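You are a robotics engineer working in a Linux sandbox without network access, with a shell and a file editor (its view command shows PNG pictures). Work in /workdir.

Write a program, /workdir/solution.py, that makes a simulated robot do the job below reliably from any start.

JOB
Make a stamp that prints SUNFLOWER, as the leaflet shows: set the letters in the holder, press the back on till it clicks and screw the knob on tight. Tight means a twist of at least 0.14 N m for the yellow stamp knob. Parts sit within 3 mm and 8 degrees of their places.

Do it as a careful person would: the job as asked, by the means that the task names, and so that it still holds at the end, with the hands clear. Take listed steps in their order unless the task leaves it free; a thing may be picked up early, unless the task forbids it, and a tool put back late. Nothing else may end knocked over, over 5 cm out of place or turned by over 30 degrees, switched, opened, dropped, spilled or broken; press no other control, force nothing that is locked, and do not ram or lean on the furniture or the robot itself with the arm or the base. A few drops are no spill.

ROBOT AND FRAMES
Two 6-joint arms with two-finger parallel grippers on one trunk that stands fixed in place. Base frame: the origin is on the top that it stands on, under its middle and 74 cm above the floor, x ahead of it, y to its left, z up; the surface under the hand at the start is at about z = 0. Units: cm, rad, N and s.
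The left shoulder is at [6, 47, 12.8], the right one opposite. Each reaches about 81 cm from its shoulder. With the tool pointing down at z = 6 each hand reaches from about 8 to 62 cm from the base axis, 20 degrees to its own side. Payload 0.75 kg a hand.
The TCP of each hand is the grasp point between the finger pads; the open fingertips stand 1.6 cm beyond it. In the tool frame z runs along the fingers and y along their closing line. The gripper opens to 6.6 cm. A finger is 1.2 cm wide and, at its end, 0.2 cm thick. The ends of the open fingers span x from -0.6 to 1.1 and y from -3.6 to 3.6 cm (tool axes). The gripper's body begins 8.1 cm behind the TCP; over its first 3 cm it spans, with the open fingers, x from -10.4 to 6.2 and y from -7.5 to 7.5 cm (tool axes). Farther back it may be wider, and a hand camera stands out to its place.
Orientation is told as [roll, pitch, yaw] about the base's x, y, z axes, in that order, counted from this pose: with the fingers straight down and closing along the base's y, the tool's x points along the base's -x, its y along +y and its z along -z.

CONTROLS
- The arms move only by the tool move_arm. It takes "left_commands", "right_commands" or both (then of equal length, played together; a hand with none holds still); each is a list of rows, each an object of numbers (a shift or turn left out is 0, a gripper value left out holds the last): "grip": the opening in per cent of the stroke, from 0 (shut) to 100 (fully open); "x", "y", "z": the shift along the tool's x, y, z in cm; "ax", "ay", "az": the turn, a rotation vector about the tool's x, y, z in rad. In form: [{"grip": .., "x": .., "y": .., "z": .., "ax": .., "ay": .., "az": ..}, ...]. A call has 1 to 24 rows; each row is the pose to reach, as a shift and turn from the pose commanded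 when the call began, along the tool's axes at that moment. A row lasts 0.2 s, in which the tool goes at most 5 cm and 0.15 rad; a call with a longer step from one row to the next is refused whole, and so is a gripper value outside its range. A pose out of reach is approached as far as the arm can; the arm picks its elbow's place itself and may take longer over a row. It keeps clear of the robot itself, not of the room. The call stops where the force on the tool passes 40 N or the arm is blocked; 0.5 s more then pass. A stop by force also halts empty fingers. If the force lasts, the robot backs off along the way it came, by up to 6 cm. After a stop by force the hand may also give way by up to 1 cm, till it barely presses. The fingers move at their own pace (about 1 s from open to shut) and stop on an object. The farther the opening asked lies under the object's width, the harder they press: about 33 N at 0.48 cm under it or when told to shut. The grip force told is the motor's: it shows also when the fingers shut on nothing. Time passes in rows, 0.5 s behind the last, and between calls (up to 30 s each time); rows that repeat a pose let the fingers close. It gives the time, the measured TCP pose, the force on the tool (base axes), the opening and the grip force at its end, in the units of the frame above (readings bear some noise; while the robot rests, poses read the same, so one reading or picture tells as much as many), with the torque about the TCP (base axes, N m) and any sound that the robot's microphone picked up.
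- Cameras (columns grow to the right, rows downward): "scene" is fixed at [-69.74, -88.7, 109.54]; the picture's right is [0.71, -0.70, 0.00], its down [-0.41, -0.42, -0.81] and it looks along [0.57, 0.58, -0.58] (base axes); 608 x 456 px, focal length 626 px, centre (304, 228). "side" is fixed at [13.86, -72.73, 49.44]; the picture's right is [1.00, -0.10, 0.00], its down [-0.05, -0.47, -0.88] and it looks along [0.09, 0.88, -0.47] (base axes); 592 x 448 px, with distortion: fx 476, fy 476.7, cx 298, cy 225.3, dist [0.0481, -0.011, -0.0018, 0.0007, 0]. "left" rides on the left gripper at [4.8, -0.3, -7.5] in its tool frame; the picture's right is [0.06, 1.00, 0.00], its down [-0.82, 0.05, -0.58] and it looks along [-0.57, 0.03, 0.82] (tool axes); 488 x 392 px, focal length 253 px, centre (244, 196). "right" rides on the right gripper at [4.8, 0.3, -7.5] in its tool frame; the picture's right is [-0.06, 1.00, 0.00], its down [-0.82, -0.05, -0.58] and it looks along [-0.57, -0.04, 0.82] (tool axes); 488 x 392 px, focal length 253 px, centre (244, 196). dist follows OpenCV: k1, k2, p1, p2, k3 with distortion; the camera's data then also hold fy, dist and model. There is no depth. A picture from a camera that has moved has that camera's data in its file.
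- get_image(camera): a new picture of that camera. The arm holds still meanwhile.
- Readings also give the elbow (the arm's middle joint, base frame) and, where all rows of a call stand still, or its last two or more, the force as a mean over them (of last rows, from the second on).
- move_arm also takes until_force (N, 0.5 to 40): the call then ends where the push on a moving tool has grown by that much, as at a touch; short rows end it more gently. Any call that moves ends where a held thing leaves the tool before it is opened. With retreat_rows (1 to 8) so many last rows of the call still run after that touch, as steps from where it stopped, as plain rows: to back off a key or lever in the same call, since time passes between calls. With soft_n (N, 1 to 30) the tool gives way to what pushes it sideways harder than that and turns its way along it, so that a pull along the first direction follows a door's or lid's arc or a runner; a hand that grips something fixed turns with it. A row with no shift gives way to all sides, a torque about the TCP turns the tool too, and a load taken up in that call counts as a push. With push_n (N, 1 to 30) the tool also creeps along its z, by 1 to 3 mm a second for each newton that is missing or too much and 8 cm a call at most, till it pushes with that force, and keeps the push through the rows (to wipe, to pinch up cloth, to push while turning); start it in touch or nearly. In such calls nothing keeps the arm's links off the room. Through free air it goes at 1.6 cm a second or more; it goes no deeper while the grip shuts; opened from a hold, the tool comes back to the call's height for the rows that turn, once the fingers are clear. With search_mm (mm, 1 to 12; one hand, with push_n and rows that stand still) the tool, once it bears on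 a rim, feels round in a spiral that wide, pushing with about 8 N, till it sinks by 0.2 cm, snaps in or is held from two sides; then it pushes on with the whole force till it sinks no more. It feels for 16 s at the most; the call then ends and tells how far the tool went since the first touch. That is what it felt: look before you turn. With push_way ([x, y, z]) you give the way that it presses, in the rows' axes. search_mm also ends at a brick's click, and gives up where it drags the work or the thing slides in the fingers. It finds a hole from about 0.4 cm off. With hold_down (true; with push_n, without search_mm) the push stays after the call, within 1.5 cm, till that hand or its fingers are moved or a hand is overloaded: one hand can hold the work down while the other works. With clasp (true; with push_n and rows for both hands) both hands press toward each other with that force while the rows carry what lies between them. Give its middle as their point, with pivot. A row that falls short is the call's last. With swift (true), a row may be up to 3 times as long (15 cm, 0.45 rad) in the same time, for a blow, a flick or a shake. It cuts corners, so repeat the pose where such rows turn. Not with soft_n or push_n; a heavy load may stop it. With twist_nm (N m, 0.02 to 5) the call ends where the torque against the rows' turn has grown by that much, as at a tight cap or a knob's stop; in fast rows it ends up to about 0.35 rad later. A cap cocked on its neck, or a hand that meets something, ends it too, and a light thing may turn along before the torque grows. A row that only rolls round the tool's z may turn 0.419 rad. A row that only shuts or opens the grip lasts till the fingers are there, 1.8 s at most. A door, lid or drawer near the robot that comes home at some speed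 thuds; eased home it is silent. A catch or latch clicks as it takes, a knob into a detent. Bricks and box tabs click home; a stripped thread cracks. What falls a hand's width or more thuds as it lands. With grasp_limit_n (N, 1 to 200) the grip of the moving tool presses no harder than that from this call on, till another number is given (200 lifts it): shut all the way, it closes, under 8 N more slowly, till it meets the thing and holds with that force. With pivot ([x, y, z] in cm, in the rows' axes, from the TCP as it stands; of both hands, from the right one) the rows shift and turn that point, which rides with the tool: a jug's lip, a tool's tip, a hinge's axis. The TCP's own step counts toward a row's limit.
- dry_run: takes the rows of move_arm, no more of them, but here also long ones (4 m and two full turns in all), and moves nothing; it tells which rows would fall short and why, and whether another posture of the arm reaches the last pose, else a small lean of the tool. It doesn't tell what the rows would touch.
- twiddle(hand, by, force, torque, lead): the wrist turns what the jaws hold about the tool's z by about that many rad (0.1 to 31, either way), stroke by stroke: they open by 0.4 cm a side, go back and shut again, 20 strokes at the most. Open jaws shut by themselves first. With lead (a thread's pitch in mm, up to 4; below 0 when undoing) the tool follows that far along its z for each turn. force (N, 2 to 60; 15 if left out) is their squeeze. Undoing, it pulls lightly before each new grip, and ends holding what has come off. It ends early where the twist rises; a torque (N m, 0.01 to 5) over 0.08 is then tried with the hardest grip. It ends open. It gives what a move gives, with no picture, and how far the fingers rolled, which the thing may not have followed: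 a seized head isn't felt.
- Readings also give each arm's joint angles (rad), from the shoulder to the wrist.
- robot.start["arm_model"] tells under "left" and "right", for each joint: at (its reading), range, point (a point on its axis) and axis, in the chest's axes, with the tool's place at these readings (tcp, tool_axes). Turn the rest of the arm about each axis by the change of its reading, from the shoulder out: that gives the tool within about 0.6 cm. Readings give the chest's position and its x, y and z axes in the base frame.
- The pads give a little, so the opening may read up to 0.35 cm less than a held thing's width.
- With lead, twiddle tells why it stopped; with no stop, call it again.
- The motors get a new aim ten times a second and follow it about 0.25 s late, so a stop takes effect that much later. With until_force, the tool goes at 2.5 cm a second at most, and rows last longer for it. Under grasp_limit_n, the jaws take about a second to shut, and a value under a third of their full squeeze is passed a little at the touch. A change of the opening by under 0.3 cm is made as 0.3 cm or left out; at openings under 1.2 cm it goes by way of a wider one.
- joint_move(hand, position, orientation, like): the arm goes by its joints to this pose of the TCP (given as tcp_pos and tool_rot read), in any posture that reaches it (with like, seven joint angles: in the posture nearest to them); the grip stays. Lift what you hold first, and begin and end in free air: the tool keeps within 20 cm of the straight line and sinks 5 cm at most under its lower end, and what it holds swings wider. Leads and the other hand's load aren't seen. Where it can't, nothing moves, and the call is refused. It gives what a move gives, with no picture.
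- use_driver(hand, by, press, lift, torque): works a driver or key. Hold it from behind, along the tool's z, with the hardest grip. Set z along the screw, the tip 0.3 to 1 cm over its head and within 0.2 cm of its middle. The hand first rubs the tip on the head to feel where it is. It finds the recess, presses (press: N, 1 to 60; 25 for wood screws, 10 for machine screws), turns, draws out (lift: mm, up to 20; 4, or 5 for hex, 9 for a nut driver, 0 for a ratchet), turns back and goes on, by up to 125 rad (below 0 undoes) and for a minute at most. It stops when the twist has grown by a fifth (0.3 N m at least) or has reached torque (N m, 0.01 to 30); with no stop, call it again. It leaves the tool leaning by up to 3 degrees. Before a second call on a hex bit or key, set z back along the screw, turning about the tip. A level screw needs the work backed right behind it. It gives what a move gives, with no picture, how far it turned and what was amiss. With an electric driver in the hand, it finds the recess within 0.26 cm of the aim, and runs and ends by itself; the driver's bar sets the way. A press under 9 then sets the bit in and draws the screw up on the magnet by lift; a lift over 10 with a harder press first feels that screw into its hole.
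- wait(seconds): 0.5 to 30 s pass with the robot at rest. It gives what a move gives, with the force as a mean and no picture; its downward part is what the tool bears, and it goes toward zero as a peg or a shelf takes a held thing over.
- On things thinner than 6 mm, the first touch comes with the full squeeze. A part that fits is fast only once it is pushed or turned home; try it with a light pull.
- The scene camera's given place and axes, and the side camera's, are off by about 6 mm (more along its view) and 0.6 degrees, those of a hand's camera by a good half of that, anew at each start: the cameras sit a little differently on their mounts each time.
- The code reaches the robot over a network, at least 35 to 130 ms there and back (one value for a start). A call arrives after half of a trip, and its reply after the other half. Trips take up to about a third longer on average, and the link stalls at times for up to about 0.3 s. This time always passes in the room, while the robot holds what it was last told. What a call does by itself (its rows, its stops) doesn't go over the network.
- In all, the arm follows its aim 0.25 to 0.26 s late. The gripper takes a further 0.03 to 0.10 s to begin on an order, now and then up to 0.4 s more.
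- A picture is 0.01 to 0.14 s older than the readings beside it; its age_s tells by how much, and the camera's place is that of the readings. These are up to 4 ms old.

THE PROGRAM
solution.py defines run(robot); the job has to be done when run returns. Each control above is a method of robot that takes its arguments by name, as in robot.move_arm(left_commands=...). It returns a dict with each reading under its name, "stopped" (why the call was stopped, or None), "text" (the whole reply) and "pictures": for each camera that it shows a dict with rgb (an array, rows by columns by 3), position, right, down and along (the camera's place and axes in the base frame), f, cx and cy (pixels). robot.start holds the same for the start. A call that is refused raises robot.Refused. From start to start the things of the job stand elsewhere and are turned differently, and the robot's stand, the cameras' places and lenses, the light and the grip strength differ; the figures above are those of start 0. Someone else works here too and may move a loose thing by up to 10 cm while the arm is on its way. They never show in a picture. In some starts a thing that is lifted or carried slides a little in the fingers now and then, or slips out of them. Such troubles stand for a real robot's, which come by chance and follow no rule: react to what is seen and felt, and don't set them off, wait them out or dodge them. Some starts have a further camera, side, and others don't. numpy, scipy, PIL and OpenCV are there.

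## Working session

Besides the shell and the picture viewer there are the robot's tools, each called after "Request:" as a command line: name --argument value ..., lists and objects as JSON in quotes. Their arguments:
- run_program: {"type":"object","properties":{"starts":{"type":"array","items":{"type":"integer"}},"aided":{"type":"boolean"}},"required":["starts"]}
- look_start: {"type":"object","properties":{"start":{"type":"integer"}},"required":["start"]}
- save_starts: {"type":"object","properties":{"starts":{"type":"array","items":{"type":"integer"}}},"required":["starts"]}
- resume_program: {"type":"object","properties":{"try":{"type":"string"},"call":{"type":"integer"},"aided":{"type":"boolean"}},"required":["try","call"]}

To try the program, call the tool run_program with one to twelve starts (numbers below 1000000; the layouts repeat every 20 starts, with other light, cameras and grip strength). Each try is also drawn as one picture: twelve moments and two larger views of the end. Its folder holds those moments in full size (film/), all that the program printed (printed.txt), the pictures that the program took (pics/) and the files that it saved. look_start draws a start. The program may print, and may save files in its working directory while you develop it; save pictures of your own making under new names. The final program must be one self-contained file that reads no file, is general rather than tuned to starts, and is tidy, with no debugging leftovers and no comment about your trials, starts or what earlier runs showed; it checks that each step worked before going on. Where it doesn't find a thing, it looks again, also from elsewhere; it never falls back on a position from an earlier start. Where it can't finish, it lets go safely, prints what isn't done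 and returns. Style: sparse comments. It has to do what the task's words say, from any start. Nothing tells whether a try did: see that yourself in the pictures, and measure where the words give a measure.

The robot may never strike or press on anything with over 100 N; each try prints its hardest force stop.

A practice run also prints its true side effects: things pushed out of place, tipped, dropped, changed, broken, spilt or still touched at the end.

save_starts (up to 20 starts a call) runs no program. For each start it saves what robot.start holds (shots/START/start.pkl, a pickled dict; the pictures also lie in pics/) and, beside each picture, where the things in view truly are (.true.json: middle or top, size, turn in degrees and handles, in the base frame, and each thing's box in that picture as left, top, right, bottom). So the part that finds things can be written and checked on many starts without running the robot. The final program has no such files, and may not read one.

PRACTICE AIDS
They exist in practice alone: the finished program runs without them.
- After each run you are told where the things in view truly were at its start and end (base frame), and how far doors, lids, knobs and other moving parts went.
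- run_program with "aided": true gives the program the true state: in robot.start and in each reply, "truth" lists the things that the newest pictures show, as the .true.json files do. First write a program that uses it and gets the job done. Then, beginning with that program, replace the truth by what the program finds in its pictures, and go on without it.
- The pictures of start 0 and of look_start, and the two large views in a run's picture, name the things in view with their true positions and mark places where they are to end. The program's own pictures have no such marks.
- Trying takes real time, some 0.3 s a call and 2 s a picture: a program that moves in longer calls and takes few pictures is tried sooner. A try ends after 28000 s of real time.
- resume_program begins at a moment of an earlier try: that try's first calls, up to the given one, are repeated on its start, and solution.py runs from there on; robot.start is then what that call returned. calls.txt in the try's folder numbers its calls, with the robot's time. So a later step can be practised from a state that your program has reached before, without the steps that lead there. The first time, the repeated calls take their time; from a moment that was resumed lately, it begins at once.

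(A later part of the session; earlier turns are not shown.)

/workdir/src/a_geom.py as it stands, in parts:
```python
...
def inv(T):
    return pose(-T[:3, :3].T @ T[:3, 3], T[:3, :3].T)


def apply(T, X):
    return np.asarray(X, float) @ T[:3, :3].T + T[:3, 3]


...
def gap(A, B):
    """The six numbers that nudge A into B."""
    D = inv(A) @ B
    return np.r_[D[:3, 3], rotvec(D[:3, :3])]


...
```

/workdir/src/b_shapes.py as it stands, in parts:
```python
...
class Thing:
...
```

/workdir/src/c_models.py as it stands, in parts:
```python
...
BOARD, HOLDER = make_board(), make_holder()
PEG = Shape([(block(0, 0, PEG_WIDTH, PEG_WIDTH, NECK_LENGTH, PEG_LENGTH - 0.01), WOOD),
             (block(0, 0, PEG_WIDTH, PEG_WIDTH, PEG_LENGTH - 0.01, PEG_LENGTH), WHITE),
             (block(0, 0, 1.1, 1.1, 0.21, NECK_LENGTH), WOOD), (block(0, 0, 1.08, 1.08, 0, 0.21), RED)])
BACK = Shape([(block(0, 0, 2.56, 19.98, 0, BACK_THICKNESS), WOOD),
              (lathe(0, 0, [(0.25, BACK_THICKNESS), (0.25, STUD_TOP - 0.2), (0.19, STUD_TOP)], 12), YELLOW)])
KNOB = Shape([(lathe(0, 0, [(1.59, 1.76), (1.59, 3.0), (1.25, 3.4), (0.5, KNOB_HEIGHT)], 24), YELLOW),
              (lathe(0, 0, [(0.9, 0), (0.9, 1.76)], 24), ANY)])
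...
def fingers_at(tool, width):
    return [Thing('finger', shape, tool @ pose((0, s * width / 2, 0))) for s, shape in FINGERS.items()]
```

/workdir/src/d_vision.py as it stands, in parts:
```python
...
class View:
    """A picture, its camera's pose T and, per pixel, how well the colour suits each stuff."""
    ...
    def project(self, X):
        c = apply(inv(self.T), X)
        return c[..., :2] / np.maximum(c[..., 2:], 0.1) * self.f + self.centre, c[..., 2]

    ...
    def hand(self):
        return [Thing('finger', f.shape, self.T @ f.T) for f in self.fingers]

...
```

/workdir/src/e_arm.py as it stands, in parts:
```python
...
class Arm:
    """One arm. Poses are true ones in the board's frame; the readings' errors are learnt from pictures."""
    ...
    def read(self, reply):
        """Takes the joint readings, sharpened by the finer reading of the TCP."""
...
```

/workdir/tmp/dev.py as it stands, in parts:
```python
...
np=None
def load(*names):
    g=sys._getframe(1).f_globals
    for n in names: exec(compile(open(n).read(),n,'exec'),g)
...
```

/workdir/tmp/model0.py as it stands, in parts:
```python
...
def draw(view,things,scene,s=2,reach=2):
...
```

```bash
cd /workdir; cat src/d_vision.py src/e_arm.py
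```

```text
# ------------------------------------------------------------------ vision

GAMMA = 2.4


def ramp(v, low, high):
    return np.clip((v - low) / (high - low), 0, 1)


def sample(image, uv):
    points = uv.reshape(-1, 2).astype(np.float32)
    padded = np.zeros((len(points) // 1024 + 1, 1024, 2), np.float32)
    padded.reshape(-1, 2)[:len(points)] = points
    out = cv2.remap(image, padded, None, cv2.INTER_LINEAR, borderMode=cv2.BORDER_REPLICATE)
    return out.reshape((-1,) + image.shape[2:])[:len(points)].reshape(uv.shape[:-1] + image.shape[2:])


class View:
    """A picture, its camera's pose T and, per pixel, how well the colour suits each stuff."""

    def __init__(self, picture):
        axes = np.c_[picture['right'], picture['down'], picture['along']]
        self.told = pose(picture['position'], Rotation.from_matrix(axes).as_matrix())
        self.T = self.told
        self.f, self.centre = picture['f'], np.array([picture['cx'], picture['cy']]) - 0.5
        self.size = np.array(picture['rgb'].shape[1::-1])
        self.light = cv2.GaussianBlur(picture['rgb'].astype(np.float32) ** GAMMA, (0, 0), 0.6)
        self.rgb = self.light ** (1 / GAMMA)
        self.fingers = []
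        red, green, blue = np.log(self.rgb + 8).transpose(2, 0, 1)
        mat = ramp(green - red, 0.2, 0.42)
        warm = ramp(red - blue, 0.1, 0.3) * ramp(red - green, -0.12, -0.02)
        grey = (1 - ramp(red - blue, 0.2, 0.4)) * (1 - mat)
        dark = np.maximum(grey * (1 - ramp(green, 4.8, 5.2)), 1 - ramp(green, 3.5, 4.0))
        white = grey * (0.4 + 0.6 * ramp(green, 4.3, 5.0))
        yellow = ramp(green - blue, 0.55, 0.85)
        rubber = np.maximum(ramp(red - green, 0.35, 0.6), 1 - ramp(green, 3.8, 4.4))
        self.suits = np.dstack([mat, warm, dark, white, yellow, rubber, np.full_like(mat, 0.7)]).astype(np.float32)

    def project(self, X):
        c = apply(inv(self.T), X)
        return c[..., :2] / np.maximum(c[..., 2:], 0.1) * self.f + self.centre, c[..., 2]

    def rays(self, uv):
        d = (np.asarray(uv, float) - self.centre) / self.f
        return np.concatenate([d, np.ones(d.shape[:-1] + (1,))], -1) @ self.T[:3, :3].T

    def at_height(self, uv, z):
        d = self.rays(uv)
        return self.T[:3, 3] + d * (z - self.T[2, 3]) / np.minimum(d[..., 2:], -1e-3)

    def inside(self, uv, margin=3):
        return ((uv > margin) & (uv < self.size - 1 - margin)).all(-1)

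    def hand(self):
        return [Thing('finger', f.shape, self.T @ f.T) for f in self.fingers]

    def cast(self, uv, things):
        """What the pixels show: depth, index of the thing (-1 for none), stuff and normal."""
        rays = self.rays(uv)
        depth, which = np.full(len(uv), 1e3), np.full(len(uv), -1)
        stuff, normal = np.full(len(uv), ANY), np.zeros((len(uv), 3))
        for i, thing in enumerate(things):
            R = thing.T[:3, :3]
            ray, d, solid, n = thing.shape.cast(apply(inv(thing.T), self.T[:3, 3]), rays @ R)
            near = d < depth[ray]
            ray = ray[near]
            depth[ray], which[ray] = d[near], i
            stuff[ray], normal[ray] = thing.shape.stuff[solid[near]], n[near] @ R.T
        return depth, which, stuff, normal


Edges = namedtuple('Edges', 'points across sides lit line')
Marks = namedtuple('Marks', 'points across uv weight')


def pick(rows, keep):
    return type(rows)(*(column[keep] for column in rows))


def visible_edges(view, thing, scene, spacing=5.0):
    """Points of the thing at which the picture should show an edge, and what lies on either side."""
    s = thing.shape
    X = apply(thing.T, s.points)
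    uv, depth = view.project(X)
    eye = apply(inv(thing.T), view.T[:3, 3]) - s.points
    front1, front2 = (eye * s.n1).sum(1) > 0, (eye * s.n2).sum(1) > 0
    sharp = (s.n1 * s.n2).sum(1) < 0.7
    keep = np.nonzero((depth > 1) & view.inside(uv, 4)
                      & ((front1 != front2) | front1 & (sharp | (s.owner < 0))))[0]
    run = view.project(X[keep] + s.steps[keep] @ thing.T[:3, :3].T)[0] - uv[keep]
    length = norm(run, axis=1)
    line = s.owner[keep] < 0
    count = np.cumsum(length / np.where(line, 2.5 * spacing, spacing)).astype(int)
    chosen = (np.diff(count, prepend=0) > 0) & (s.to_end[keep] * length / norm(s.steps[keep], axis=1) > 2)
    keep, line, across = keep[chosen], line[chosen], unit(run[chosen])[:, ::-1] * [1, -1]
    uv, depth = uv[keep], depth[keep]
    things = [thing] + [t for t in scene if t is not thing] + view.hand()
    probes = uv[:, None] + np.array([-2.5, -0.3, 0.3, 2.5])[:, None] * across[:, None]
    d, which, stuff, normal = (a.reshape((len(uv), 4) + a.shape[1:])
                               for a in view.cast(probes.reshape(-1, 2), things))
    slack = 0.05 + 0.012 * depth
    free = (d[:, 1:3].min(1) > depth - slack) & (d.min(1) > depth - 8 * slack)
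    own = ((which[:, 1:3] == 0) & (abs(d[:, 1:3] - depth[:, None]) < slack[:, None])).any(1)
    bent = (normal[:, 1] * normal[:, 2]).sum(1) < 0.8
    change = stuff[:, 1] != stuff[:, 2]
    clean = (stuff[:, 0] == stuff[:, 1]) & (stuff[:, 2] == stuff[:, 3])
    clean |= (stuff[:, :3] == (WOOD, WOOD, RED)).all(1) | (stuff[:, 1:] == (RED, WOOD, WOOD)).all(1)
    clean &= change | ((normal[:, ::2] * normal[:, 1::2]).sum(2).min(1) > 0.8)
    apart = abs(d[:, 1] - d[:, 2]) > 0.5
    ok = free & own & clean & np.where(line, (stuff == MAT).all(1), change | bent | apart)
    lit = np.where(change, 0, normal[:, 2, 2] - normal[:, 1, 2])
    return pick(Edges(s.points[keep], across, stuff[:, 1:3], lit, line), ok)


def find_marks(view, thing, edges, reach):
    """Searches the picture across each expected edge, up to reach pixels to either side."""
    uv = view.project(apply(thing.T, edges.points))[0]
    offsets = np.arange(-2 * np.ceil(reach) - 5, 2 * np.ceil(reach) + 6) / 2
    grid = uv[:, None] + offsets[:, None] * edges.across[:, None]
    side = edges.across[:, ::-1] * [1, -1] * np.where(edges.line, 2.4, 0.8)[:, None]
    linear = np.mean([sample(view.light, grid + k * side[:, None]) for k in range(-2, 3)], 0)
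    profile = linear ** (1 / GAMMA)
    suits = np.concatenate([sample(view.suits[..., :3].copy(), grid), sample(view.suits[..., 3:].copy(), grid)], 2)
    rows = np.arange(len(uv))
    rise = profile[:, 6:-2] - profile[:, 2:-6]
    light = profile.mean(2)
    ridge = 3 * (light[:, 4:-4] - np.maximum(light[:, 8:], light[:, :-8]) / 2
                 - (light[:, 8:] + light[:, :-8]) / 4)
    strength = np.where(edges.line[:, None], ridge, norm(rise, axis=2))
    fit = (0.1 + suits[rows, :-8, edges.sides[:, 0]]) * (0.1 + suits[rows, 8:, edges.sides[:, 1]]) / 1.21
    fit *= np.where(edges.lit[:, None] * rise.sum(2) < -0.3 * norm(rise, axis=2), 0.35, 1)
    left, mid, right = strength[:, :-2], strength[:, 1:-1], strength[:, 2:]
    scale = np.where(edges.line, 8, 25)[:, None]
    quality = np.where((mid >= left) & (mid > right) & (mid > 4), fit[:, 1:-1] * mid / (abs(mid) + scale), 0)
    quality *= view.inside(grid[:, 5:-5], 2)
    best = (quality * np.exp(-0.5 * (offsets[5:-5] / reach) ** 2)).argmax(1)
    # Blur is symmetric in linear light only, so the exact place is taken there.
    step = np.einsum('nok,nk->no', linear[:, 4:] - linear[:, :-4], rise[rows, best + 1])
    peak = np.where(edges.line[:, None], np.pad(ridge, ((0, 0), (2, 2)), 'edge'), step)
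    top = best + 2 + np.argmax([peak[rows, best + k] for k in (2, 3, 4)], 0)
    a, b, c = (peak[rows, top + k] for k in (-1, 0, 1))
    shift = offsets[2:-2][top] + 0.25 * np.clip((a - c) / np.minimum(a - 2 * b + c, -1e-6), -1, 1)
    return Marks(edges.points, edges.across, uv + shift[:, None] * edges.across, quality[rows, best])


def misfit(view, thing, marks):
    """Pixel residuals of the marks and their derivatives by nudges of the camera and of the thing."""
    D = inv(view.T) @ thing.T
    c = apply(D, marks.points)
    xy = c[:, :2] / c[:, 2:]
    residual = ((xy * view.f + view.centre - marks.uv) * marks.across).sum(1)
    g = np.c_[marks.across, -(marks.across * xy).sum(1)] * view.f / c[:, 2:]
    h = g @ D[:3, :3]
    return residual, -np.c_[g, np.cross(c, g)], np.c_[h, np.cross(marks.points, h)]


def trust(residual, marks, width):
    return marks.weight * np.maximum(1 - (residual / width) ** 2, 0) ** 2


def sigmas(shift, angle):
    return np.diag(1 / np.r_[np.broadcast_to(shift, 3), np.broadcast_to(angle, 3) * DEG] ** 2)


PIXEL_SIGMA = 0.8


def align(movers, sightings, reaches):
    """Fits the poses of views and things to the edges in the pictures.

    movers: (view or thing, prior pose, prior information). sightings: (view, thing, scene).
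    Returns the information on the movers and, per sighting, the share of edges found and their number.
    """
    slot = {id(m[0]): slice(6 * i, 6 * i + 6) for i, m in enumerate(movers)}
    for reach in reaches:
        found = []
        for view, thing, scene in sightings:
            edges = visible_edges(view, thing, scene, 5.0 if thing.shape.radii.max() > 5 else 3.0)
            if reach > 6:
                edges = pick(edges, edges.sides[:, 0] != edges.sides[:, 1])
            found.append(find_marks(view, thing, edges, reach))
        for width in np.geomspace(1.5 * reach, max(1.2, 0.4 * reach), 5):
            H, b, shares = np.zeros((6 * len(movers),) * 2), np.zeros(6 * len(movers)), []
            for mover, prior, info in movers:
                s = slot[id(mover)]
                H[s, s] += info
                b[s] += info @ gap(mover.T, prior)
            for (view, thing, _), marks in zip(sightings, found):
                residual, *derivatives = misfit(view, thing, marks)
                J = np.zeros((len(residual), len(b)))
                for owner, derivative in zip((view, thing), derivatives):
                    if id(owner) in slot:
                        J[:, slot[id(owner)]] = derivative
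                w = trust(residual, marks, width) / max(PIXEL_SIGMA, 0.25 * width) ** 2
                H += J.T * w @ J
                b -= J.T @ (w * residual)
                good = (marks.weight > 0.1) & (abs(residual) < 1)
                shares.append((good.sum() / max(len(good), 1), good.sum()))
            step = np.linalg.solve(H, b)
            for mover, _, _ in movers:
                mover.T = nudge(mover.T, step[slot[id(mover)]])
    return H, np.array(shares)


def search_pose(view, board, covariance, rng):
    """Coarse camera pose: the one, drawn around view.T, at which the mat's outline and colour fit best."""
    x, y = np.meshgrid(np.arange(-40, 40, 0.5), np.arange(-60, 60, 0.5))
    eye = view.T[:3, 3]
    ray, _, solid, _ = board.shape.cast(eye, np.c_[x.ravel(), y.ravel(), np.full(x.size, MAT_TOP)] - eye)
    chart = np.zeros(x.size, np.float32)
    chart[ray] = board.shape.stuff[solid] == MAT
    uv = rng.uniform(0, view.size - 1, (3000, 2))
    uv = uv[view.cast(uv, view.hand())[1] < 0]
    seen = sample(view.suits[..., MAT].copy(), uv)
    weight = 1 - 0.6 * sample(view.suits[..., DARK].copy(), uv)
    local = view.rays(uv) @ view.T[:3, :3]
    mean, spread_, prior = np.zeros(6), covariance, np.linalg.inv(covariance)
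    for blur in (3, 3, 2, 2, 1.5, 1.5, 1, 1, 1, 1):
        smooth = cv2.GaussianBlur(chart.reshape(x.shape), (0, 0), blur)
        draws = rng.multivariate_normal(mean, spread_, 500)
        poses = np.array([nudge(view.T, d) for d in draws])
        rays = local @ poses[:, :3, :3].transpose(0, 2, 1)
        t = (MAT_TOP - poses[:, None, 2, 3:]) / np.minimum(rays[..., 2:], -1e-2)
        expected = sample(smooth, (poses[:, None, :2, 3] + rays[..., :2] * t + [40, 60]).clip(0, 300) * 2)
        cost = (expected - seen) ** 2 @ weight + 0.5 * np.einsum('ni,ij,nj->n', draws, prior, draws)
        best = draws[np.argsort(cost)[:40]]
        spread_ = 0.7 * np.cov(best.T) + 0.3 * spread_
        mean = best.mean(0)
    return nudge(view.T, mean)


# -------------------------------------------------------------------- arms

STROKE = 6.6
JOINT_STEP = np.array([0.07, 0.06, 0.09, 0.12, 0.12, 0.13])


def fit_mount(view, width):
    """The camera's pose in the tool's frame, from the outlines of the fingers."""
    points, runs = [], []
    for s in FINGERS:
        for a, b in finger_outline(s):
            p = spread(a, b, 0.2) + (0, s * width / 2, 0)
            points.append(p)
            runs.append(p + 0.01 * (b - a))
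    points, runs = np.vstack(points), np.vstack(runs)
    prior, info, hand = view.T, sigmas(0.3, 0.35), Thing('hand', None, np.eye(4))
    for reach in (14, 9, 5, 3, 2):
        uv = view.project(points)[0]
        across = unit(view.project(runs)[0] - uv)[:, ::-1] * [1, -1]
        inward = view.cast(uv + 1.5 * across, fingers_at(np.eye(4), width))[1] >= 0
        across[inward] *= -1
        n = len(uv)
        edges = Edges(points, across, np.tile((DARK, ANY), (n, 1)), np.ones(n), np.zeros(n, bool))
        marks = find_marks(view, hand, pick(edges, view.inside(uv, 6)), reach)
        for band in np.geomspace(1.5 * reach, 0.5 * reach, 5):
            residual, J, _ = misfit(view, hand, marks)
            w = trust(residual, marks, band)
            view.T = nudge(view.T, np.linalg.solve(J.T * w @ J + info, info @ gap(view.T, prior) - J.T @ (w * residual)))
    return view.T


class Arm:
    """One arm. Poses are true ones in the board's frame; the readings' errors are learnt from pictures."""

    def __init__(self, robot, side, base):
        self.robot, self.side = robot, side
        self.sign = 1 if side == 'left' else -1
        self.shoulder = pose((6, 47 * self.sign, 12.8))
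        self.stand = base @ self.shoulder
        self.errors = np.zeros(9)
        self.doubt = np.diag(np.r_[[0.025] * 3, [0.05] * 3, 1.5, 1.5, 0.3] ** 2)
        self.rest = np.zeros(6)
        self.read(robot.start)
        self.aim = self.shoulder @ forward(self.q)
        self.goal = self.q
        self.load = None
        view = View(robot.start['pictures'][side])
        view.T = inv(self.aim) @ view.told
        self.mount = fit_mount(view, self.width)

    def read(self, reply):
        """Takes the joint readings, sharpened by the finer reading of the TCP."""
        s = -self.sign
        q = np.array(reply[self.side + '_joint angles'])[[0, 1, 3, 4, 5, 6]] * [s, 1, 1, s, 1, s]
        points, axes, T = chain(q)
        J = np.cross(axes, T[:3, 3] - points).T
        miss = reply[self.side + '_tcp_pos'] - self.shoulder[:3, 3] - T[:3, 3]
        self.q = q + J.T @ np.linalg.solve(J @ J.T + 25 ** 2 * np.eye(3), miss)
        self.width, self.reply = reply[self.side + '_width'], reply

    def modelled(self, q, errors):
        return pose(errors[6:]) @ self.stand @ forward(q + errors[:6])

    def tool(self, q=None):
        return nudge(self.modelled(self.q if q is None else q, self.errors), self.rest)

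    def joints(self, T, margin=0.06):
        """The readings at which the tool is at T, or None if it is out of easy reach."""
        q = inverse(inv(self.stand) @ pose(-self.errors[6:]) @ T @ inv(nudge(np.eye(4), self.rest)))
        if q is None:
            return None
        q -= self.errors[:6]
        easy = (q > JOINT_LOW + margin).all() and (q < JOINT_HIGH - margin).all()
        return q if easy and q[2] > 0.4 + margin and q[4] > 0.2 else None

    def learn(self, camera, predicted, J, covariance):
        gain = self.doubt @ J.T @ np.linalg.inv(covariance)
        self.errors = self.errors + gain @ gap(predicted, camera)
        self.doubt = self.doubt - gain @ J @ self.doubt
        self.rest = gap(self.modelled(self.q, self.errors), camera @ inv(self.mount))

    def expected_camera(self):
        """The camera's pose, its derivative by the errors and its covariance."""
        T = self.modelled(self.q, self.errors) @ self.mount
        J = np.array([gap(T, self.modelled(self.q, self.errors + 1e-5 * e) @ self.mount) for e in np.eye(9)]).T / 1e-5
        return T, J, J @ self.doubt @ J.T + np.linalg.inv(sigmas(0.12, 0.3))

    def lead(self, q, way):
        """The order that brings the joints to q against sag and friction, moving in the given directions."""
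        far = norm(forward(q)[:2, 3]) - 45
        sag = np.array([0, 20 + 0.65 * far, 6.7, 0, -0.5, 0])
        friction = np.array([3.2, 20 + 0.33 * far, 7.5, 2.5, 3.3, 4])
        return q + (way * friction - sag) / 1000

    def send(self, aims, grip=None, **options):
        """Moves through poses given as the robot reads them."""
        poses, last = [], self.aim
        for T in aims:
            d = gap(last, T)
            n = int(max(norm(d[:3]) / 4.8, norm(d[3:]) / 0.145)) + 1
            poses += [nudge(last, d * (i + 1) / n) for i in range(n)]
            last = T
        for i in range(0, len(poses), 24):
            rows = [dict(zip(('x', 'y', 'z', 'ax', 'ay', 'az'), gap(self.aim, T).tolist())) for T in poses[i:i + 24]]
            if grip is not None:
                rows[0]['grip'] = float(np.clip(100 * grip / STROKE, 0, 100))
            self.read(self.robot.move_arm(**{self.side + '_commands': rows}, **options))
            self.aim = poses[i + len(rows) - 1]
            if 'commanded pose is now' in self.reply['text']:
                self.aim = self.shoulder @ forward(self.q)
            if self.reply['stopped']:
                return False
        return True

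    def follow(self, path, grip=None, hold=0, extra=0):
        """Moves through joint readings, leading each joint by its friction."""
        orders, last = [], self.q
        for q in path:
            way = np.clip((q - last) / 0.0015, -1, 1)
            if not orders and len(path) > 1:
                orders.append(self.lead(last, way))
            orders.append(self.lead(q, way) + extra)
            last = np.where(abs(way) == 1, q, last)
        self.goal = path[-1]
        return self.send([self.shoulder @ forward(q) for q in orders + orders[-1:] * hold], grip)

    def jump(self, q):
        """Goes to q by an absolute order, after which the commanded pose is known exactly."""
        aim = self.shoulder @ forward(self.lead(q, np.sign(q - self.q)))
        self.read(self.robot.joint_move(hand=self.side, position=aim[:3, 3].tolist(),
                                        orientation=Rotation.from_matrix(aim[:3, :3] @ DOWN).as_euler('xyz').tolist()))
        self.aim, self.goal = aim, q

    def swing(self, q, grip=None):
        n = int(np.max(abs(q - self.q) / JOINT_STEP)) + 1
        return self.follow([self.q + (q - self.q) * t for t in eased(n)], grip)

    def line(self, T, step=1.5, grip=None, hold=0):
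        start = self.tool()
        d = gap(start, T)
        n = int(max(norm(d[:3]) / step, norm(d[3:]) / 0.1)) + 1
        path = [self.joints(nudge(start, d * t), 0) for t in eased(n)]
        return all(q is not None for q in path) and self.follow(path, grip, hold)

    def settle(self, T, across=0.06, upward=0.15, tries=4):
        q, extra = self.joints(T, 0), np.zeros(6)
        for _ in range(tries):
            miss = T[:3, 3] - self.tool()[:3, 3]
            if q is None or norm(miss[:2]) < across and abs(miss[2]) < upward:
                break
            wanted = q - self.q
            self.follow([q], extra=extra * (extra * wanted > 0))
            extra = np.clip(0.6 * (q - self.q), -0.005, 0.005) * (wanted * (q - self.q) > 0) * [0, 1, 1, 0, 0, 0]


def eased(n):
    """Fractions of a way in about n steps, the first and last ones shorter."""
    steps = np.r_[0.5, np.ones(n - 1), 0.5, 0.25] if n > 1 else np.array([2.0, 1.0])
    return np.cumsum(steps) / steps.sum()
```

```bash
cd /workdir; cat tmp/lab.py tmp/x5.py
```

```text
import pickle,time,sys
LOG=[]; OUT=open('log.txt','w')
def say(*a): print(*[np.round(x,3).tolist() if isinstance(x,(np.ndarray,float)) else x for x in a],file=OUT,flush=True)
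def truth(reply): return {t['name']:t for t in reply.get('truth',[])} if not isinstance(reply.get('truth'),dict) else {t['name']:t for t in reply['truth']['things']}
class Spy:
    def __init__(s,r): s.r=r; s.start=r.start; s.Refused=r.Refused; s.n=0; s.f=open('texts.txt','w')
    def __getattr__(s,k):
        def call(**a):
            r=getattr(s.r,k)(**a); s.n+=1
            t=[l for l in r['text'].split('\n') if not l.startswith(('left_','right_','chest','left joints','right joints'))]
            print(s.n,k,{x:y for x,y in a.items() if 'commands' not in x},' | '.join(t)[:600],file=s.f,flush=True); return r
        return call
class Lab:
    def __init__(s,robot):
        s.r=robot=Spy(robot); s.tr=truth(robot.start); s.B=np.r_[s.tr['stamp board']['centre'][:2],0]
        s.board=Thing('board',BOARD,np.eye(4)); s.holder=Thing('holder',HOLDER,HOLDER_HOME); s.things=[]; s.rng=np.random.default_rng(0)
        s.arms={h:Arm(robot,h,pose(-s.B)) for h in('left','right')}
    def where(s,n):
        t=s.tr[n]; return np.array(t['centre'])-s.B,(t['yaw']+90)*DEG
    def look(s,a,tag=''):
        rep=s.r.get_image(camera=a.side); s.tr.update(truth(rep)); v=View(rep['pictures'][a.side]); v.fingers=fingers_at(inv(a.mount),a.width)
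        T,J,C=a.expected_camera(); v.T=T; before=a.tool()
        if np.trace(C[:3,:3])>.3: v.T=search_pose(v,s.board,C,s.rng)
        sc=[s.board,s.holder]+s.things; mv=[(v,T,np.linalg.inv(C)),(s.holder,HOLDER_HOME,sigmas((.05,.05,.01),(.1,.5,.3)))]
        if a.load: a.load.T=v.T@inv(a.mount)@a.grip
        align(mv[:1],[(v,t,sc) for t in sc[:2]],(8,5) if np.trace(C[:3,:3])>.1 else (4,))
        if a.load: a.load.T=v.T@inv(a.mount)@a.grip
        mv+=[(t,t.T,sigmas(.2,2) if t is a.load else sigmas((.2,.2,.01),(.1,.1,3))) for t in s.things]
        H,sh=align(mv,[(v,t,sc) for t in sc],(5,3,2,1.5))
        ok=sh[0,0]>.35 and sh[0,1]>80
        if ok: a.learn(v.T,T,J,C)
        if a.load: a.grip=inv(a.tool())@a.load.T
        say('look',len(LOG),tag,ok,sh.ravel().round(2),'moved',(gap(before,a.tool())*[10,10,10,1000,1000,1000]).round(1),'holder',(gap(HOLDER_HOME,s.holder.T)*[10,10,10,1000,1000,1000]).round(1))
        LOG.append(dict(side=a.side,tag=tag,pic=rep['pictures'][a.side],T=v.T,ok=ok,w=a.width,mount=a.mount,q=a.q,tool=a.tool(),truth=dict(s.tr),things=[(t.name,t.T) for t in sc],B=s.B))
        return v
    def go(s,a,T,grip=None):
        q=a.joints(T)
        if q is None: say('unreachable',T[:3,3]); return False
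        ok=a.swing(q,grip); say('go',ok,((a.tool()[:3,3]-T[:3,3])*10).round(1)); return True
    def line(s,a,T,step=1.,grip=None,hold=0):
        ok=a.line(T,step,grip,hold); say('line',ok,((a.tool()[:3,3]-T[:3,3])*10).round(1),a.reply[a.side+'_ft_force']); return ok
    def settle(s,a,T,*k):
        n=s.r.n; a.settle(T,*k); say('settle',s.r.n-n,((a.tool()[:3,3]-T[:3,3])*10).round(1))
    def grip(s,a,w): a.send([a.aim],w); say('grip',a.width,a.reply[a.side+'_finger_force'])
    def save(s): pickle.dump(LOG,open('log.pkl','wb'))
def toolat(p,yaw,tilt=0): return pose(p,turn(yaw*EZ)@DOWN@turn(tilt*EY))
def run(robot):
    L=Lab(robot)
    try: main(L)
    finally: L.save()
def main(L):
    l,r=L.arms['left'],L.arms['right']
    for a in(l,r): a.jump(a.joints(toolat((22-L.B[0],a.sign*36,24),0)))
    a=r; mode=int(L.tr['letter w peg']['centre'][1]<-20)
    for p,yaw in(((-14,20),0),((-10,8),-50),((-6,12),40)):
        L.go(a,toolat((p[0],p[1]*a.sign,20),yaw*DEG*a.sign)); L.look(a,'survey')
    p,yaw=L.where('letter w peg'); peg=Thing('w',PEG,flat(p[0],p[1],p[2]-2.2,yaw)); L.things=[peg]
    G=toolat((0,0,3.4),90*DEG,-15*DEG)@pose((-.25,0,-1.1))
    L.go(a,raised(peg.T@G,6),2.8); L.line(a,raised(peg.T@G,2.5)); L.look(a,'pre'); L.line(a,peg.T@G,.7); L.settle(a,peg.T@G,.06,.15); L.look(a,'around')
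    L.grip(a,0)
    SH=pose((0,0,NECK_LENGTH)); mm=lambda d:(d*[10,10,10,1000,1000,1000]).round(1)
    a.load=peg; a.grip=inv(a.tool())@peg.T; G=inv(a.grip); hand=lambda:mm(gap(inv(G)@SH,a.grip@SH))
    L.look(a,'gripped'); say('grip',hand())
    L.line(a,raised(a.tool(),7),1.5); L.look(a,'lifted'); say('grip',hand())
    def rel(t): d=mm(gap(slot@SH,a.tool()@a.grip@SH)); say('   rel',t,d,a.reply['right_ft_force']); return d
    for i,(k,off) in enumerate(((5,(0,0)),(6,(.06,0)),(7,(0,.06)),(6,(-.1,0)),(7,(0,-.1)),(6,(.1,.1)),(5,(-.1,.1)),(7,(0,0)),(8,(0,0)))):
        S=lambda:L.holder.T@pose((0,SLOT_Y[k],RIM_Z-NECK_LENGTH)); slot=S()
        at=lambda z,o=(0,0):raised(pose((o[0],o[1],0))@slot,z)@inv(a.grip)
        say('=== slot',k,off)
        if i==0: L.go(a,at(5))
        else: a.line(at(2.5))
        a.line(at(1.4),.7); L.look(a,'hover'); slot=S(); say('grip',hand())
        a.settle(at(1.3),.08,.2); a.line(at(.3,off),.3); L.settle(a,at(.3,off),.04,.12); d=rel('before')
        if mode==0:
            a.line(at(-.5,off),.2,hold=1); d=rel('down')
            for rad in(.15,.25,.35,.45):
                if d[2]<-2: break
                a.follow([a.joints(at(-.5,rad*np.array([np.cos(t),np.sin(t)])+off),0) for t in np.arange(1,13)*np.pi/6]); d=rel('wiggle %.2f'%rad)
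        else:
            a.line(at(.1,off),.2); rel('near')
            way=(a.aim[:3,:3].T@-EZ).tolist(); a.read(L.r.move_arm(right_commands=[{}]*3,push_n=4,search_mm=3,push_way=way)); rel('search'); say(a.reply['text'].split('chest axes')[1].split('\n',1)[1])
            a.aim=a.shoulder@forward(a.q)
        L.look(a,'in'); slot=S(); rel('seen'); say('grip',hand())
        if k==8: break
        a.line(at(2.5,off),.5)
        if mode: a.jump(a.joints(at(4)))
    L.line(a,at(-1.2),.3); rel('deep'); L.grip(a,2.6); a.load=None; L.line(a,raised(a.tool(),4)); peg.T=raised(slot,-1.4); L.look(a,'after'); say(gap(slot,peg.T))
```

```bash
cd /workdir; cat tmp/ov.py tmp/ml.py tmp/dev.py tmp/build.py; python tmp/ml.py 009_start7 tmp/a.png 1 3 0 1 2 3 7 9
```

```text
from dev import *
load('src/a_geom.py','src/b_shapes.py','src/c_models.py','src/d_vision.py')
exec(open('tmp/model0.py').read().split('def fingers')[1].split('\n',1)[1])
L=pickle.load(open(f'runs/{sys.argv[1]}/log.pkl','rb')); ims=[]; S=7
for i in map(int,sys.argv[2:]):
    e=L[i]; v=View(e['pic']); v.T=e['T']; v.fingers=fingers_at(inv(e['mount']),e['w'])
    sc=[Thing(n,{'board':BOARD,'holder':HOLDER,'back':BACK,'knob':KNOB}.get(n,PEG),T) for n,T in e['things']]
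    v.rgb=255*(v.rgb/255)**.7
    im=draw(v,sc[1:],sc,S)[::-1,::-1]; ims.append(im[175*S:300*S,215*S:295*S])
cv2.imwrite('tmp/a.png',np.hstack(ims))
import sys,pickle,numpy as np,cv2
run,out,sc,cols=sys.argv[1],sys.argv[2],float(sys.argv[3]),int(sys.argv[4])
L=pickle.load(open(f'/workdir/runs/{run}/log.pkl','rb')); ims=[]
for a in sys.argv[5:]:
    e=L[int(a)]; im=cv2.resize(e['pic']['rgb'][::-1,::-1,::-1],None,fx=sc,fy=sc,interpolation=cv2.INTER_CUBIC if sc>1 else cv2.INTER_AREA).copy()
    cv2.putText(im,a+' '+e['tag'],(5,15),0,.5,(0,0,255),1); ims.append(im)
while len(ims)%cols: ims.append(ims[0]*0)
cv2.imwrite(out,np.vstack([np.hstack(ims[i:i+cols]) for i in range(0,len(ims),cols)]))
import sys,pickle,json,glob,time
np=None
def load(*names):
    g=sys._getframe(1).f_globals
    for n in names: exec(compile(open(n).read(),n,'exec'),g)
import numpy as np,cv2
np.set_printoptions(precision=3,suppress=True,linewidth=170)
import sys
names=sys.argv[1:]
open('/workdir/solution.py','w').write(''.join(open('/workdir/'+n).read() for n in names))
```

View /workdir/tmp/a.png

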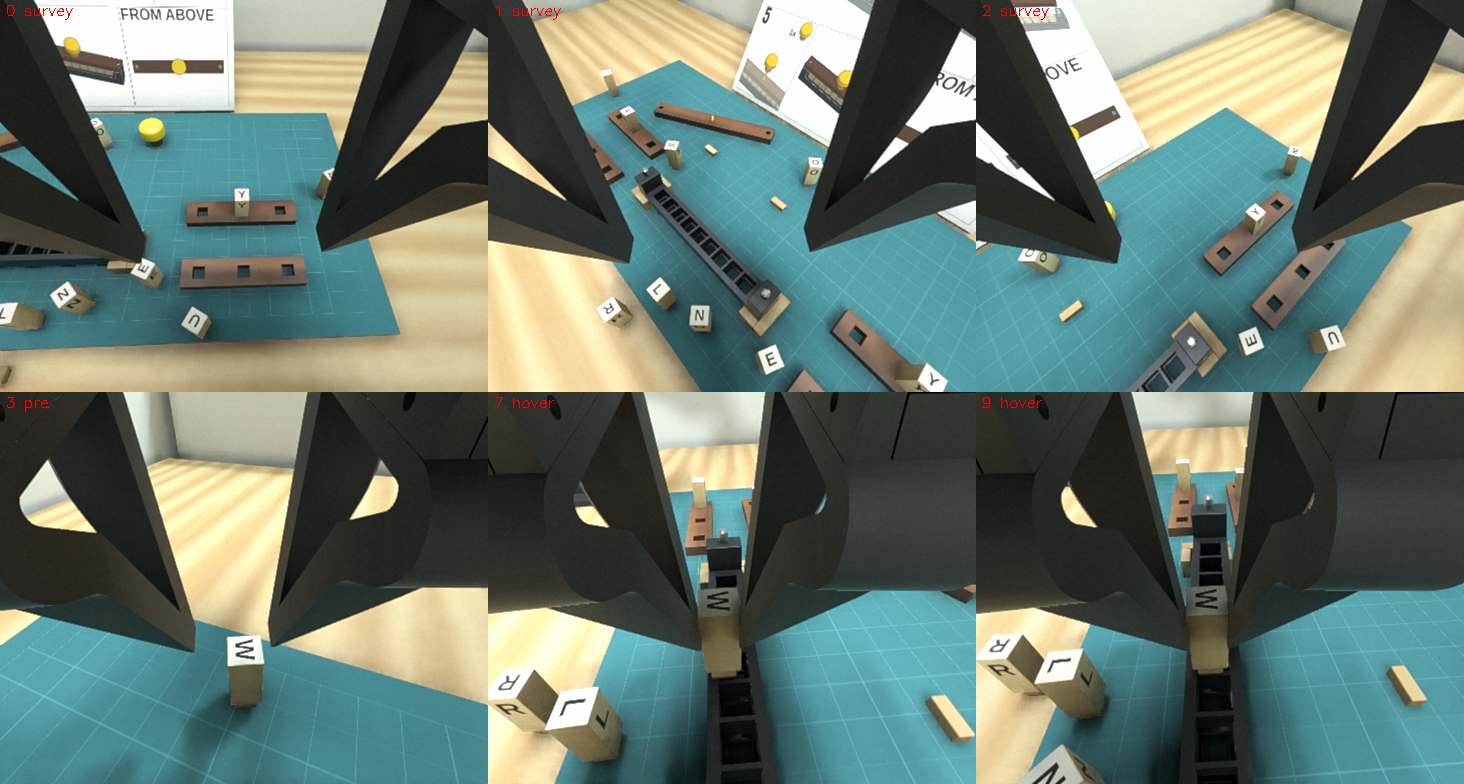

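```bash
cd /workdir; cat tmp/model0.py | sed -n '/def fingers/,$p'; cat > tmp/ov2.py <<'E'
from dev import *
load('src/a_geom.py','src/b_shapes.py','src/c_models.py','src/d_vision.py')
exec(open('tmp/model0.py').read().split('def fingers')[1].split('\n',1)[1])
L=pickle.load(open(f'runs/{sys.argv[1]}/log.pkl','rb')); ims=[]; S=2
for i in map(int,sys.argv[2:]):
    e=L[i]; v=View(e['pic']); v.T=e['T']; v.fingers=fingers_at(inv(e['mount']),e['w'])
    sc=[Thing(n,{'board':BOARD,'holder':HOLDER,'back':BACK,'knob':KNOB}.get(n,PEG),T) for n,T in e['things']]
    v.rgb=255*(v.rgb/255)**.7
    im=draw(v,sc,sc,S)
    for f in v.hand():
        for p in v.project(apply(f.T,f.shape.points[f.shape.owner==0]))[0]: cv2.circle(im,tuple(((p+.5)*S).astype(int)),1,(255,0,255),-1)
    ims.append(im[::-1,::-1])
cv2.imwrite('tmp/a.png',np.hstack(ims))
E
python tmp/ov2.py 009_start7 3 7
```

```text
def fingers(mount,w): return [Thing('finger',FING[s],inv(mount)@pose((0,s*w/2,0))) for s in(-1,1)]
def draw(view,things,scene,s=2,reach=2):
    im=cv2.resize(view.rgb[...,::-1].clip(0,255).astype(np.uint8),None,fx=s,fy=s,interpolation=cv2.INTER_CUBIC)
    for t in things:
        e=visible_edges(view,t,scene,3); m=find_marks(view,t,e,reach); r=misfit(view,t,m)[0]
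        uv=view.project(apply(t.T,e.points))[0]
        for p,w,q in zip(uv,m.weight,r):
            cv2.circle(im,tuple(((p+.5)*s*16-8).astype(int).tolist()),16,(0,255,0) if w>.1 and abs(q)<.5 else (0,255,255) if w>.1 and abs(q)<1 else (0,0,255),-1,cv2.LINE_AA,4)
    return im
```

View /workdir/tmp/a.png

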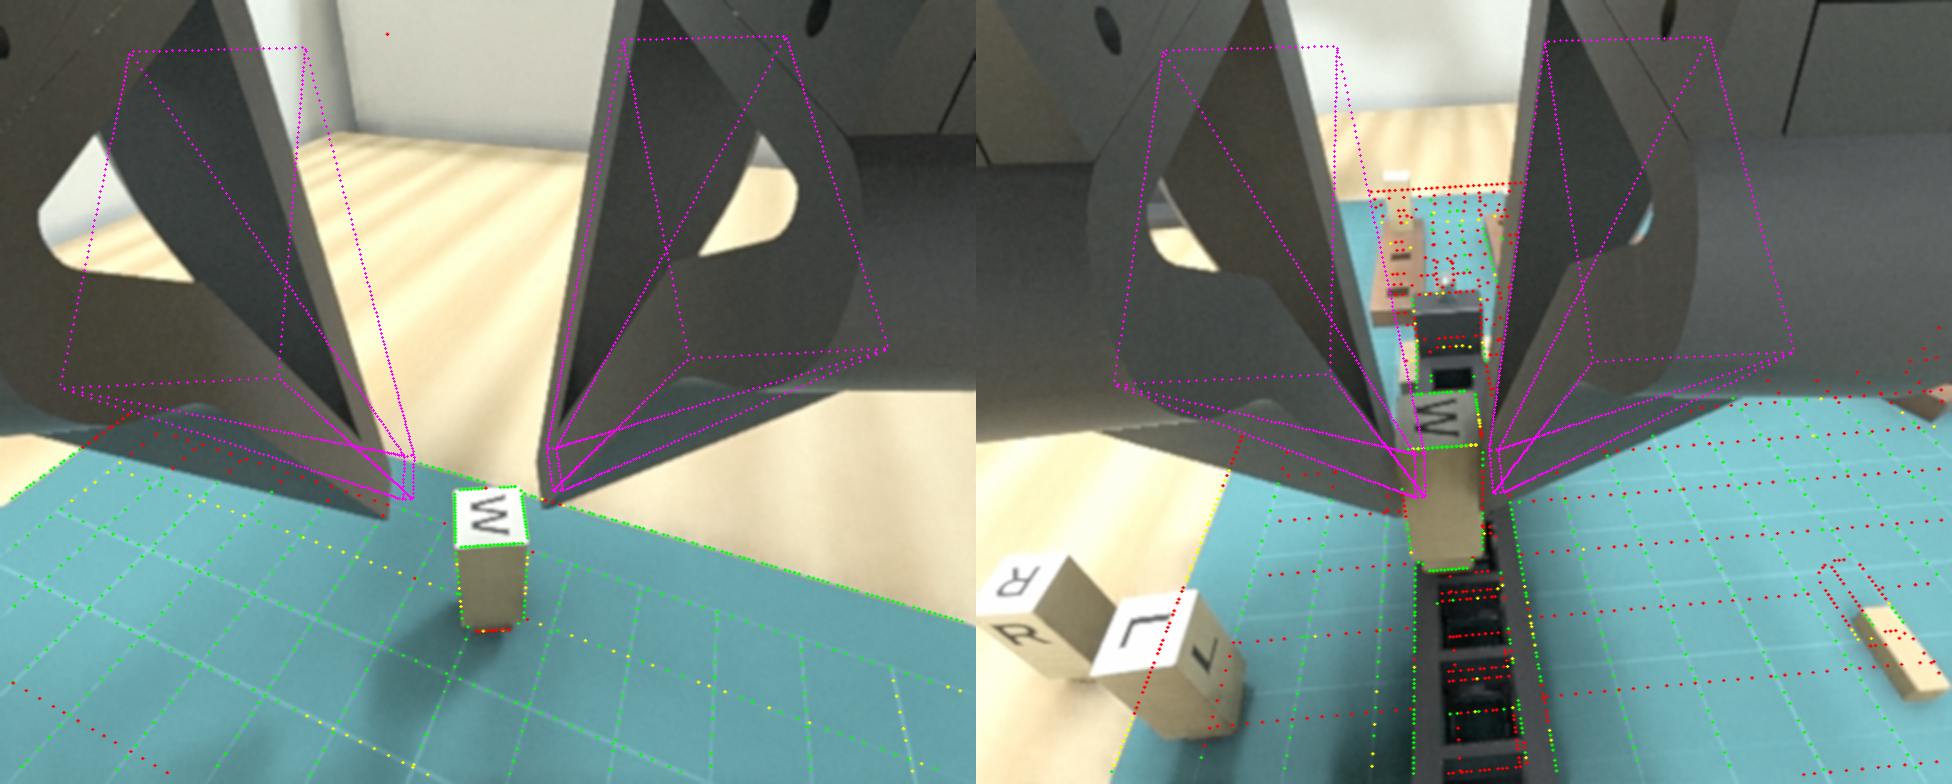

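```bash
cd /workdir; cat > tmp/m1.py <<'E'
from dev import *
load('src/a_geom.py','src/b_shapes.py','src/c_models.py','src/d_vision.py','src/e_arm.py')
ims=[]
for k in range(20):
    st=pickle.load(open(f'shots/{k}/start.pkl','rb'))
    class R: start=st
    for side in('left','right'):
        a=Arm(R,side,np.eye(4)); v=View(st['pictures'][side]); pr=inv(a.aim)@v.told
        print(k,side,(gap(pr,a.mount)*[10,10,10,1000,1000,1000]).round(1))
        if k in(7,0,3):
            v.T=a.mount; im=cv2.resize((255*(v.rgb[...,::-1]/255)**.7).clip(0,255).astype(np.uint8),None,fx=1.3,fy=1.3)
            for f in fingers_at(np.eye(4),a.width):
                for p in v.project(apply(f.T,f.shape.points[f.shape.owner==0]))[0]: cv2.circle(im,tuple(((p+.5)*1.3).astype(int)),1,(255,0,255),-1)
            ims.append(im[::-1,::-1])
cv2.imwrite('tmp/a.png',np.vstack([np.hstack(ims[0::2]),np.hstack(ims[1::2])]))
E
python tmp/m1.py
```

```text
0 left [ 1.8 -0.3 -5.8  0.1  3.5 -2. ]
0 right [ 2.9 -3.5  0.3  3.9  2.3 -3.3]
1 left [-2.3  3.5 -1.5  1.8 -0.3  5.7]
1 right [-1.2  1.9 -4.5  1.1 -4.   3. ]
2 left [-1.2  0.  -4.8  0.8  3.6  0.8]
2 right [ 3.2 -1.1 -2.5  0.1  1.9 -0.2]
3 left [-2.9  1.5  1.1  0.1  3.3 -1.5]
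3 right [-0.2  3.3 -6.1 -1.6  2.7 -0.6]
4 left [ 2.1 -0.7  0.5 -4.2  5.8 -0.3]
4 right [ 0.4 -1.2  4.5 -2.4 -2.7  2.3]
5 left [-2.9 -0.1 -5.7 -2.7  2.1 -0.2]
5 right [-1.1 -1.6 -1.2  1.2 -5.1 -3.3]
6 left [-0.3 -0.5  2.9  1.6  3.8 -1.7]
6 right [ 4.3  0.6  1.2 -0.1  4.2  3.2]
7 left [-0.6 -0.9  6.6 -4.6  0.6 -3.6]
7 right [-1.3  1.8 -3.4 -0.5 -1.3 -1.4]
8 left [-1.6 -0.1 -3.7  1.6  0.2  0. ]
8 right [-1.6 -2.   6.9 -2.3  1.  -2.8]
9 left [  1.4  -5.1   8.3  -2.3   5.7 -12. ]
9 right [ 2.  -2.2  2.7  2.9 -2.2  0.7]
10 left [ 4.4  2.3  2.2  1.2  2.4 -0.8]
10 right [ 1.2 -0.1 -0.7 -0.7 -2.9 -1.6]
11 left [-2.  -1.4  1.7  1.8  0.9  3.2]
11 right [ 0.4 -5.3  4.7  4.2  0.4 -2.1]
12 left [ 1.8  2.9  2.9 -1.7  2.4  2.8]
12 right [-0.5  1.1 10.3 -1.3  0.4 -0.5]
13 left [-1.4  0.8  6.6 -1.5 -2.2 -1.9]
13 right [ 2.4 -2.9  3.2  0.5  0.7 -7.6]
14 left [-0.5 -0.9  4.3  6.2 -1.7  2.1]
14 right [-4.   2.1 -3.5 -2.  -5.2  0.7]
15 left [ 3.7  3.4 -1.1  4.7  3.7  0.5]
15 right [-2.  -1.8 -0.3  2.6 -0.7 -8.6]
16 left [  1.4  -5.9   8.3  -5.4   4.3 -17. ]
16 right [-0.6  2.2 -0.7 -0.9 -4.4 -2.9]
17 left [-0.6  0.1 -3.7  4.1  1.6  0.3]
17 right [ 0.8  0.  -2.9 -2.4 -1.4 -1.3]
18 left [-1.6  2.8 -0.9 -0.1  2.5 -2.4]
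18 right [-0.6  0.1  1.4  4.4 -3.2  5.8]
19 left [ 1.7  1.9 -3.7 -2.9  0.6  2.5]
19 right [-4.6  2.5 -1.3 -3.3 -2.8  1. ]
```

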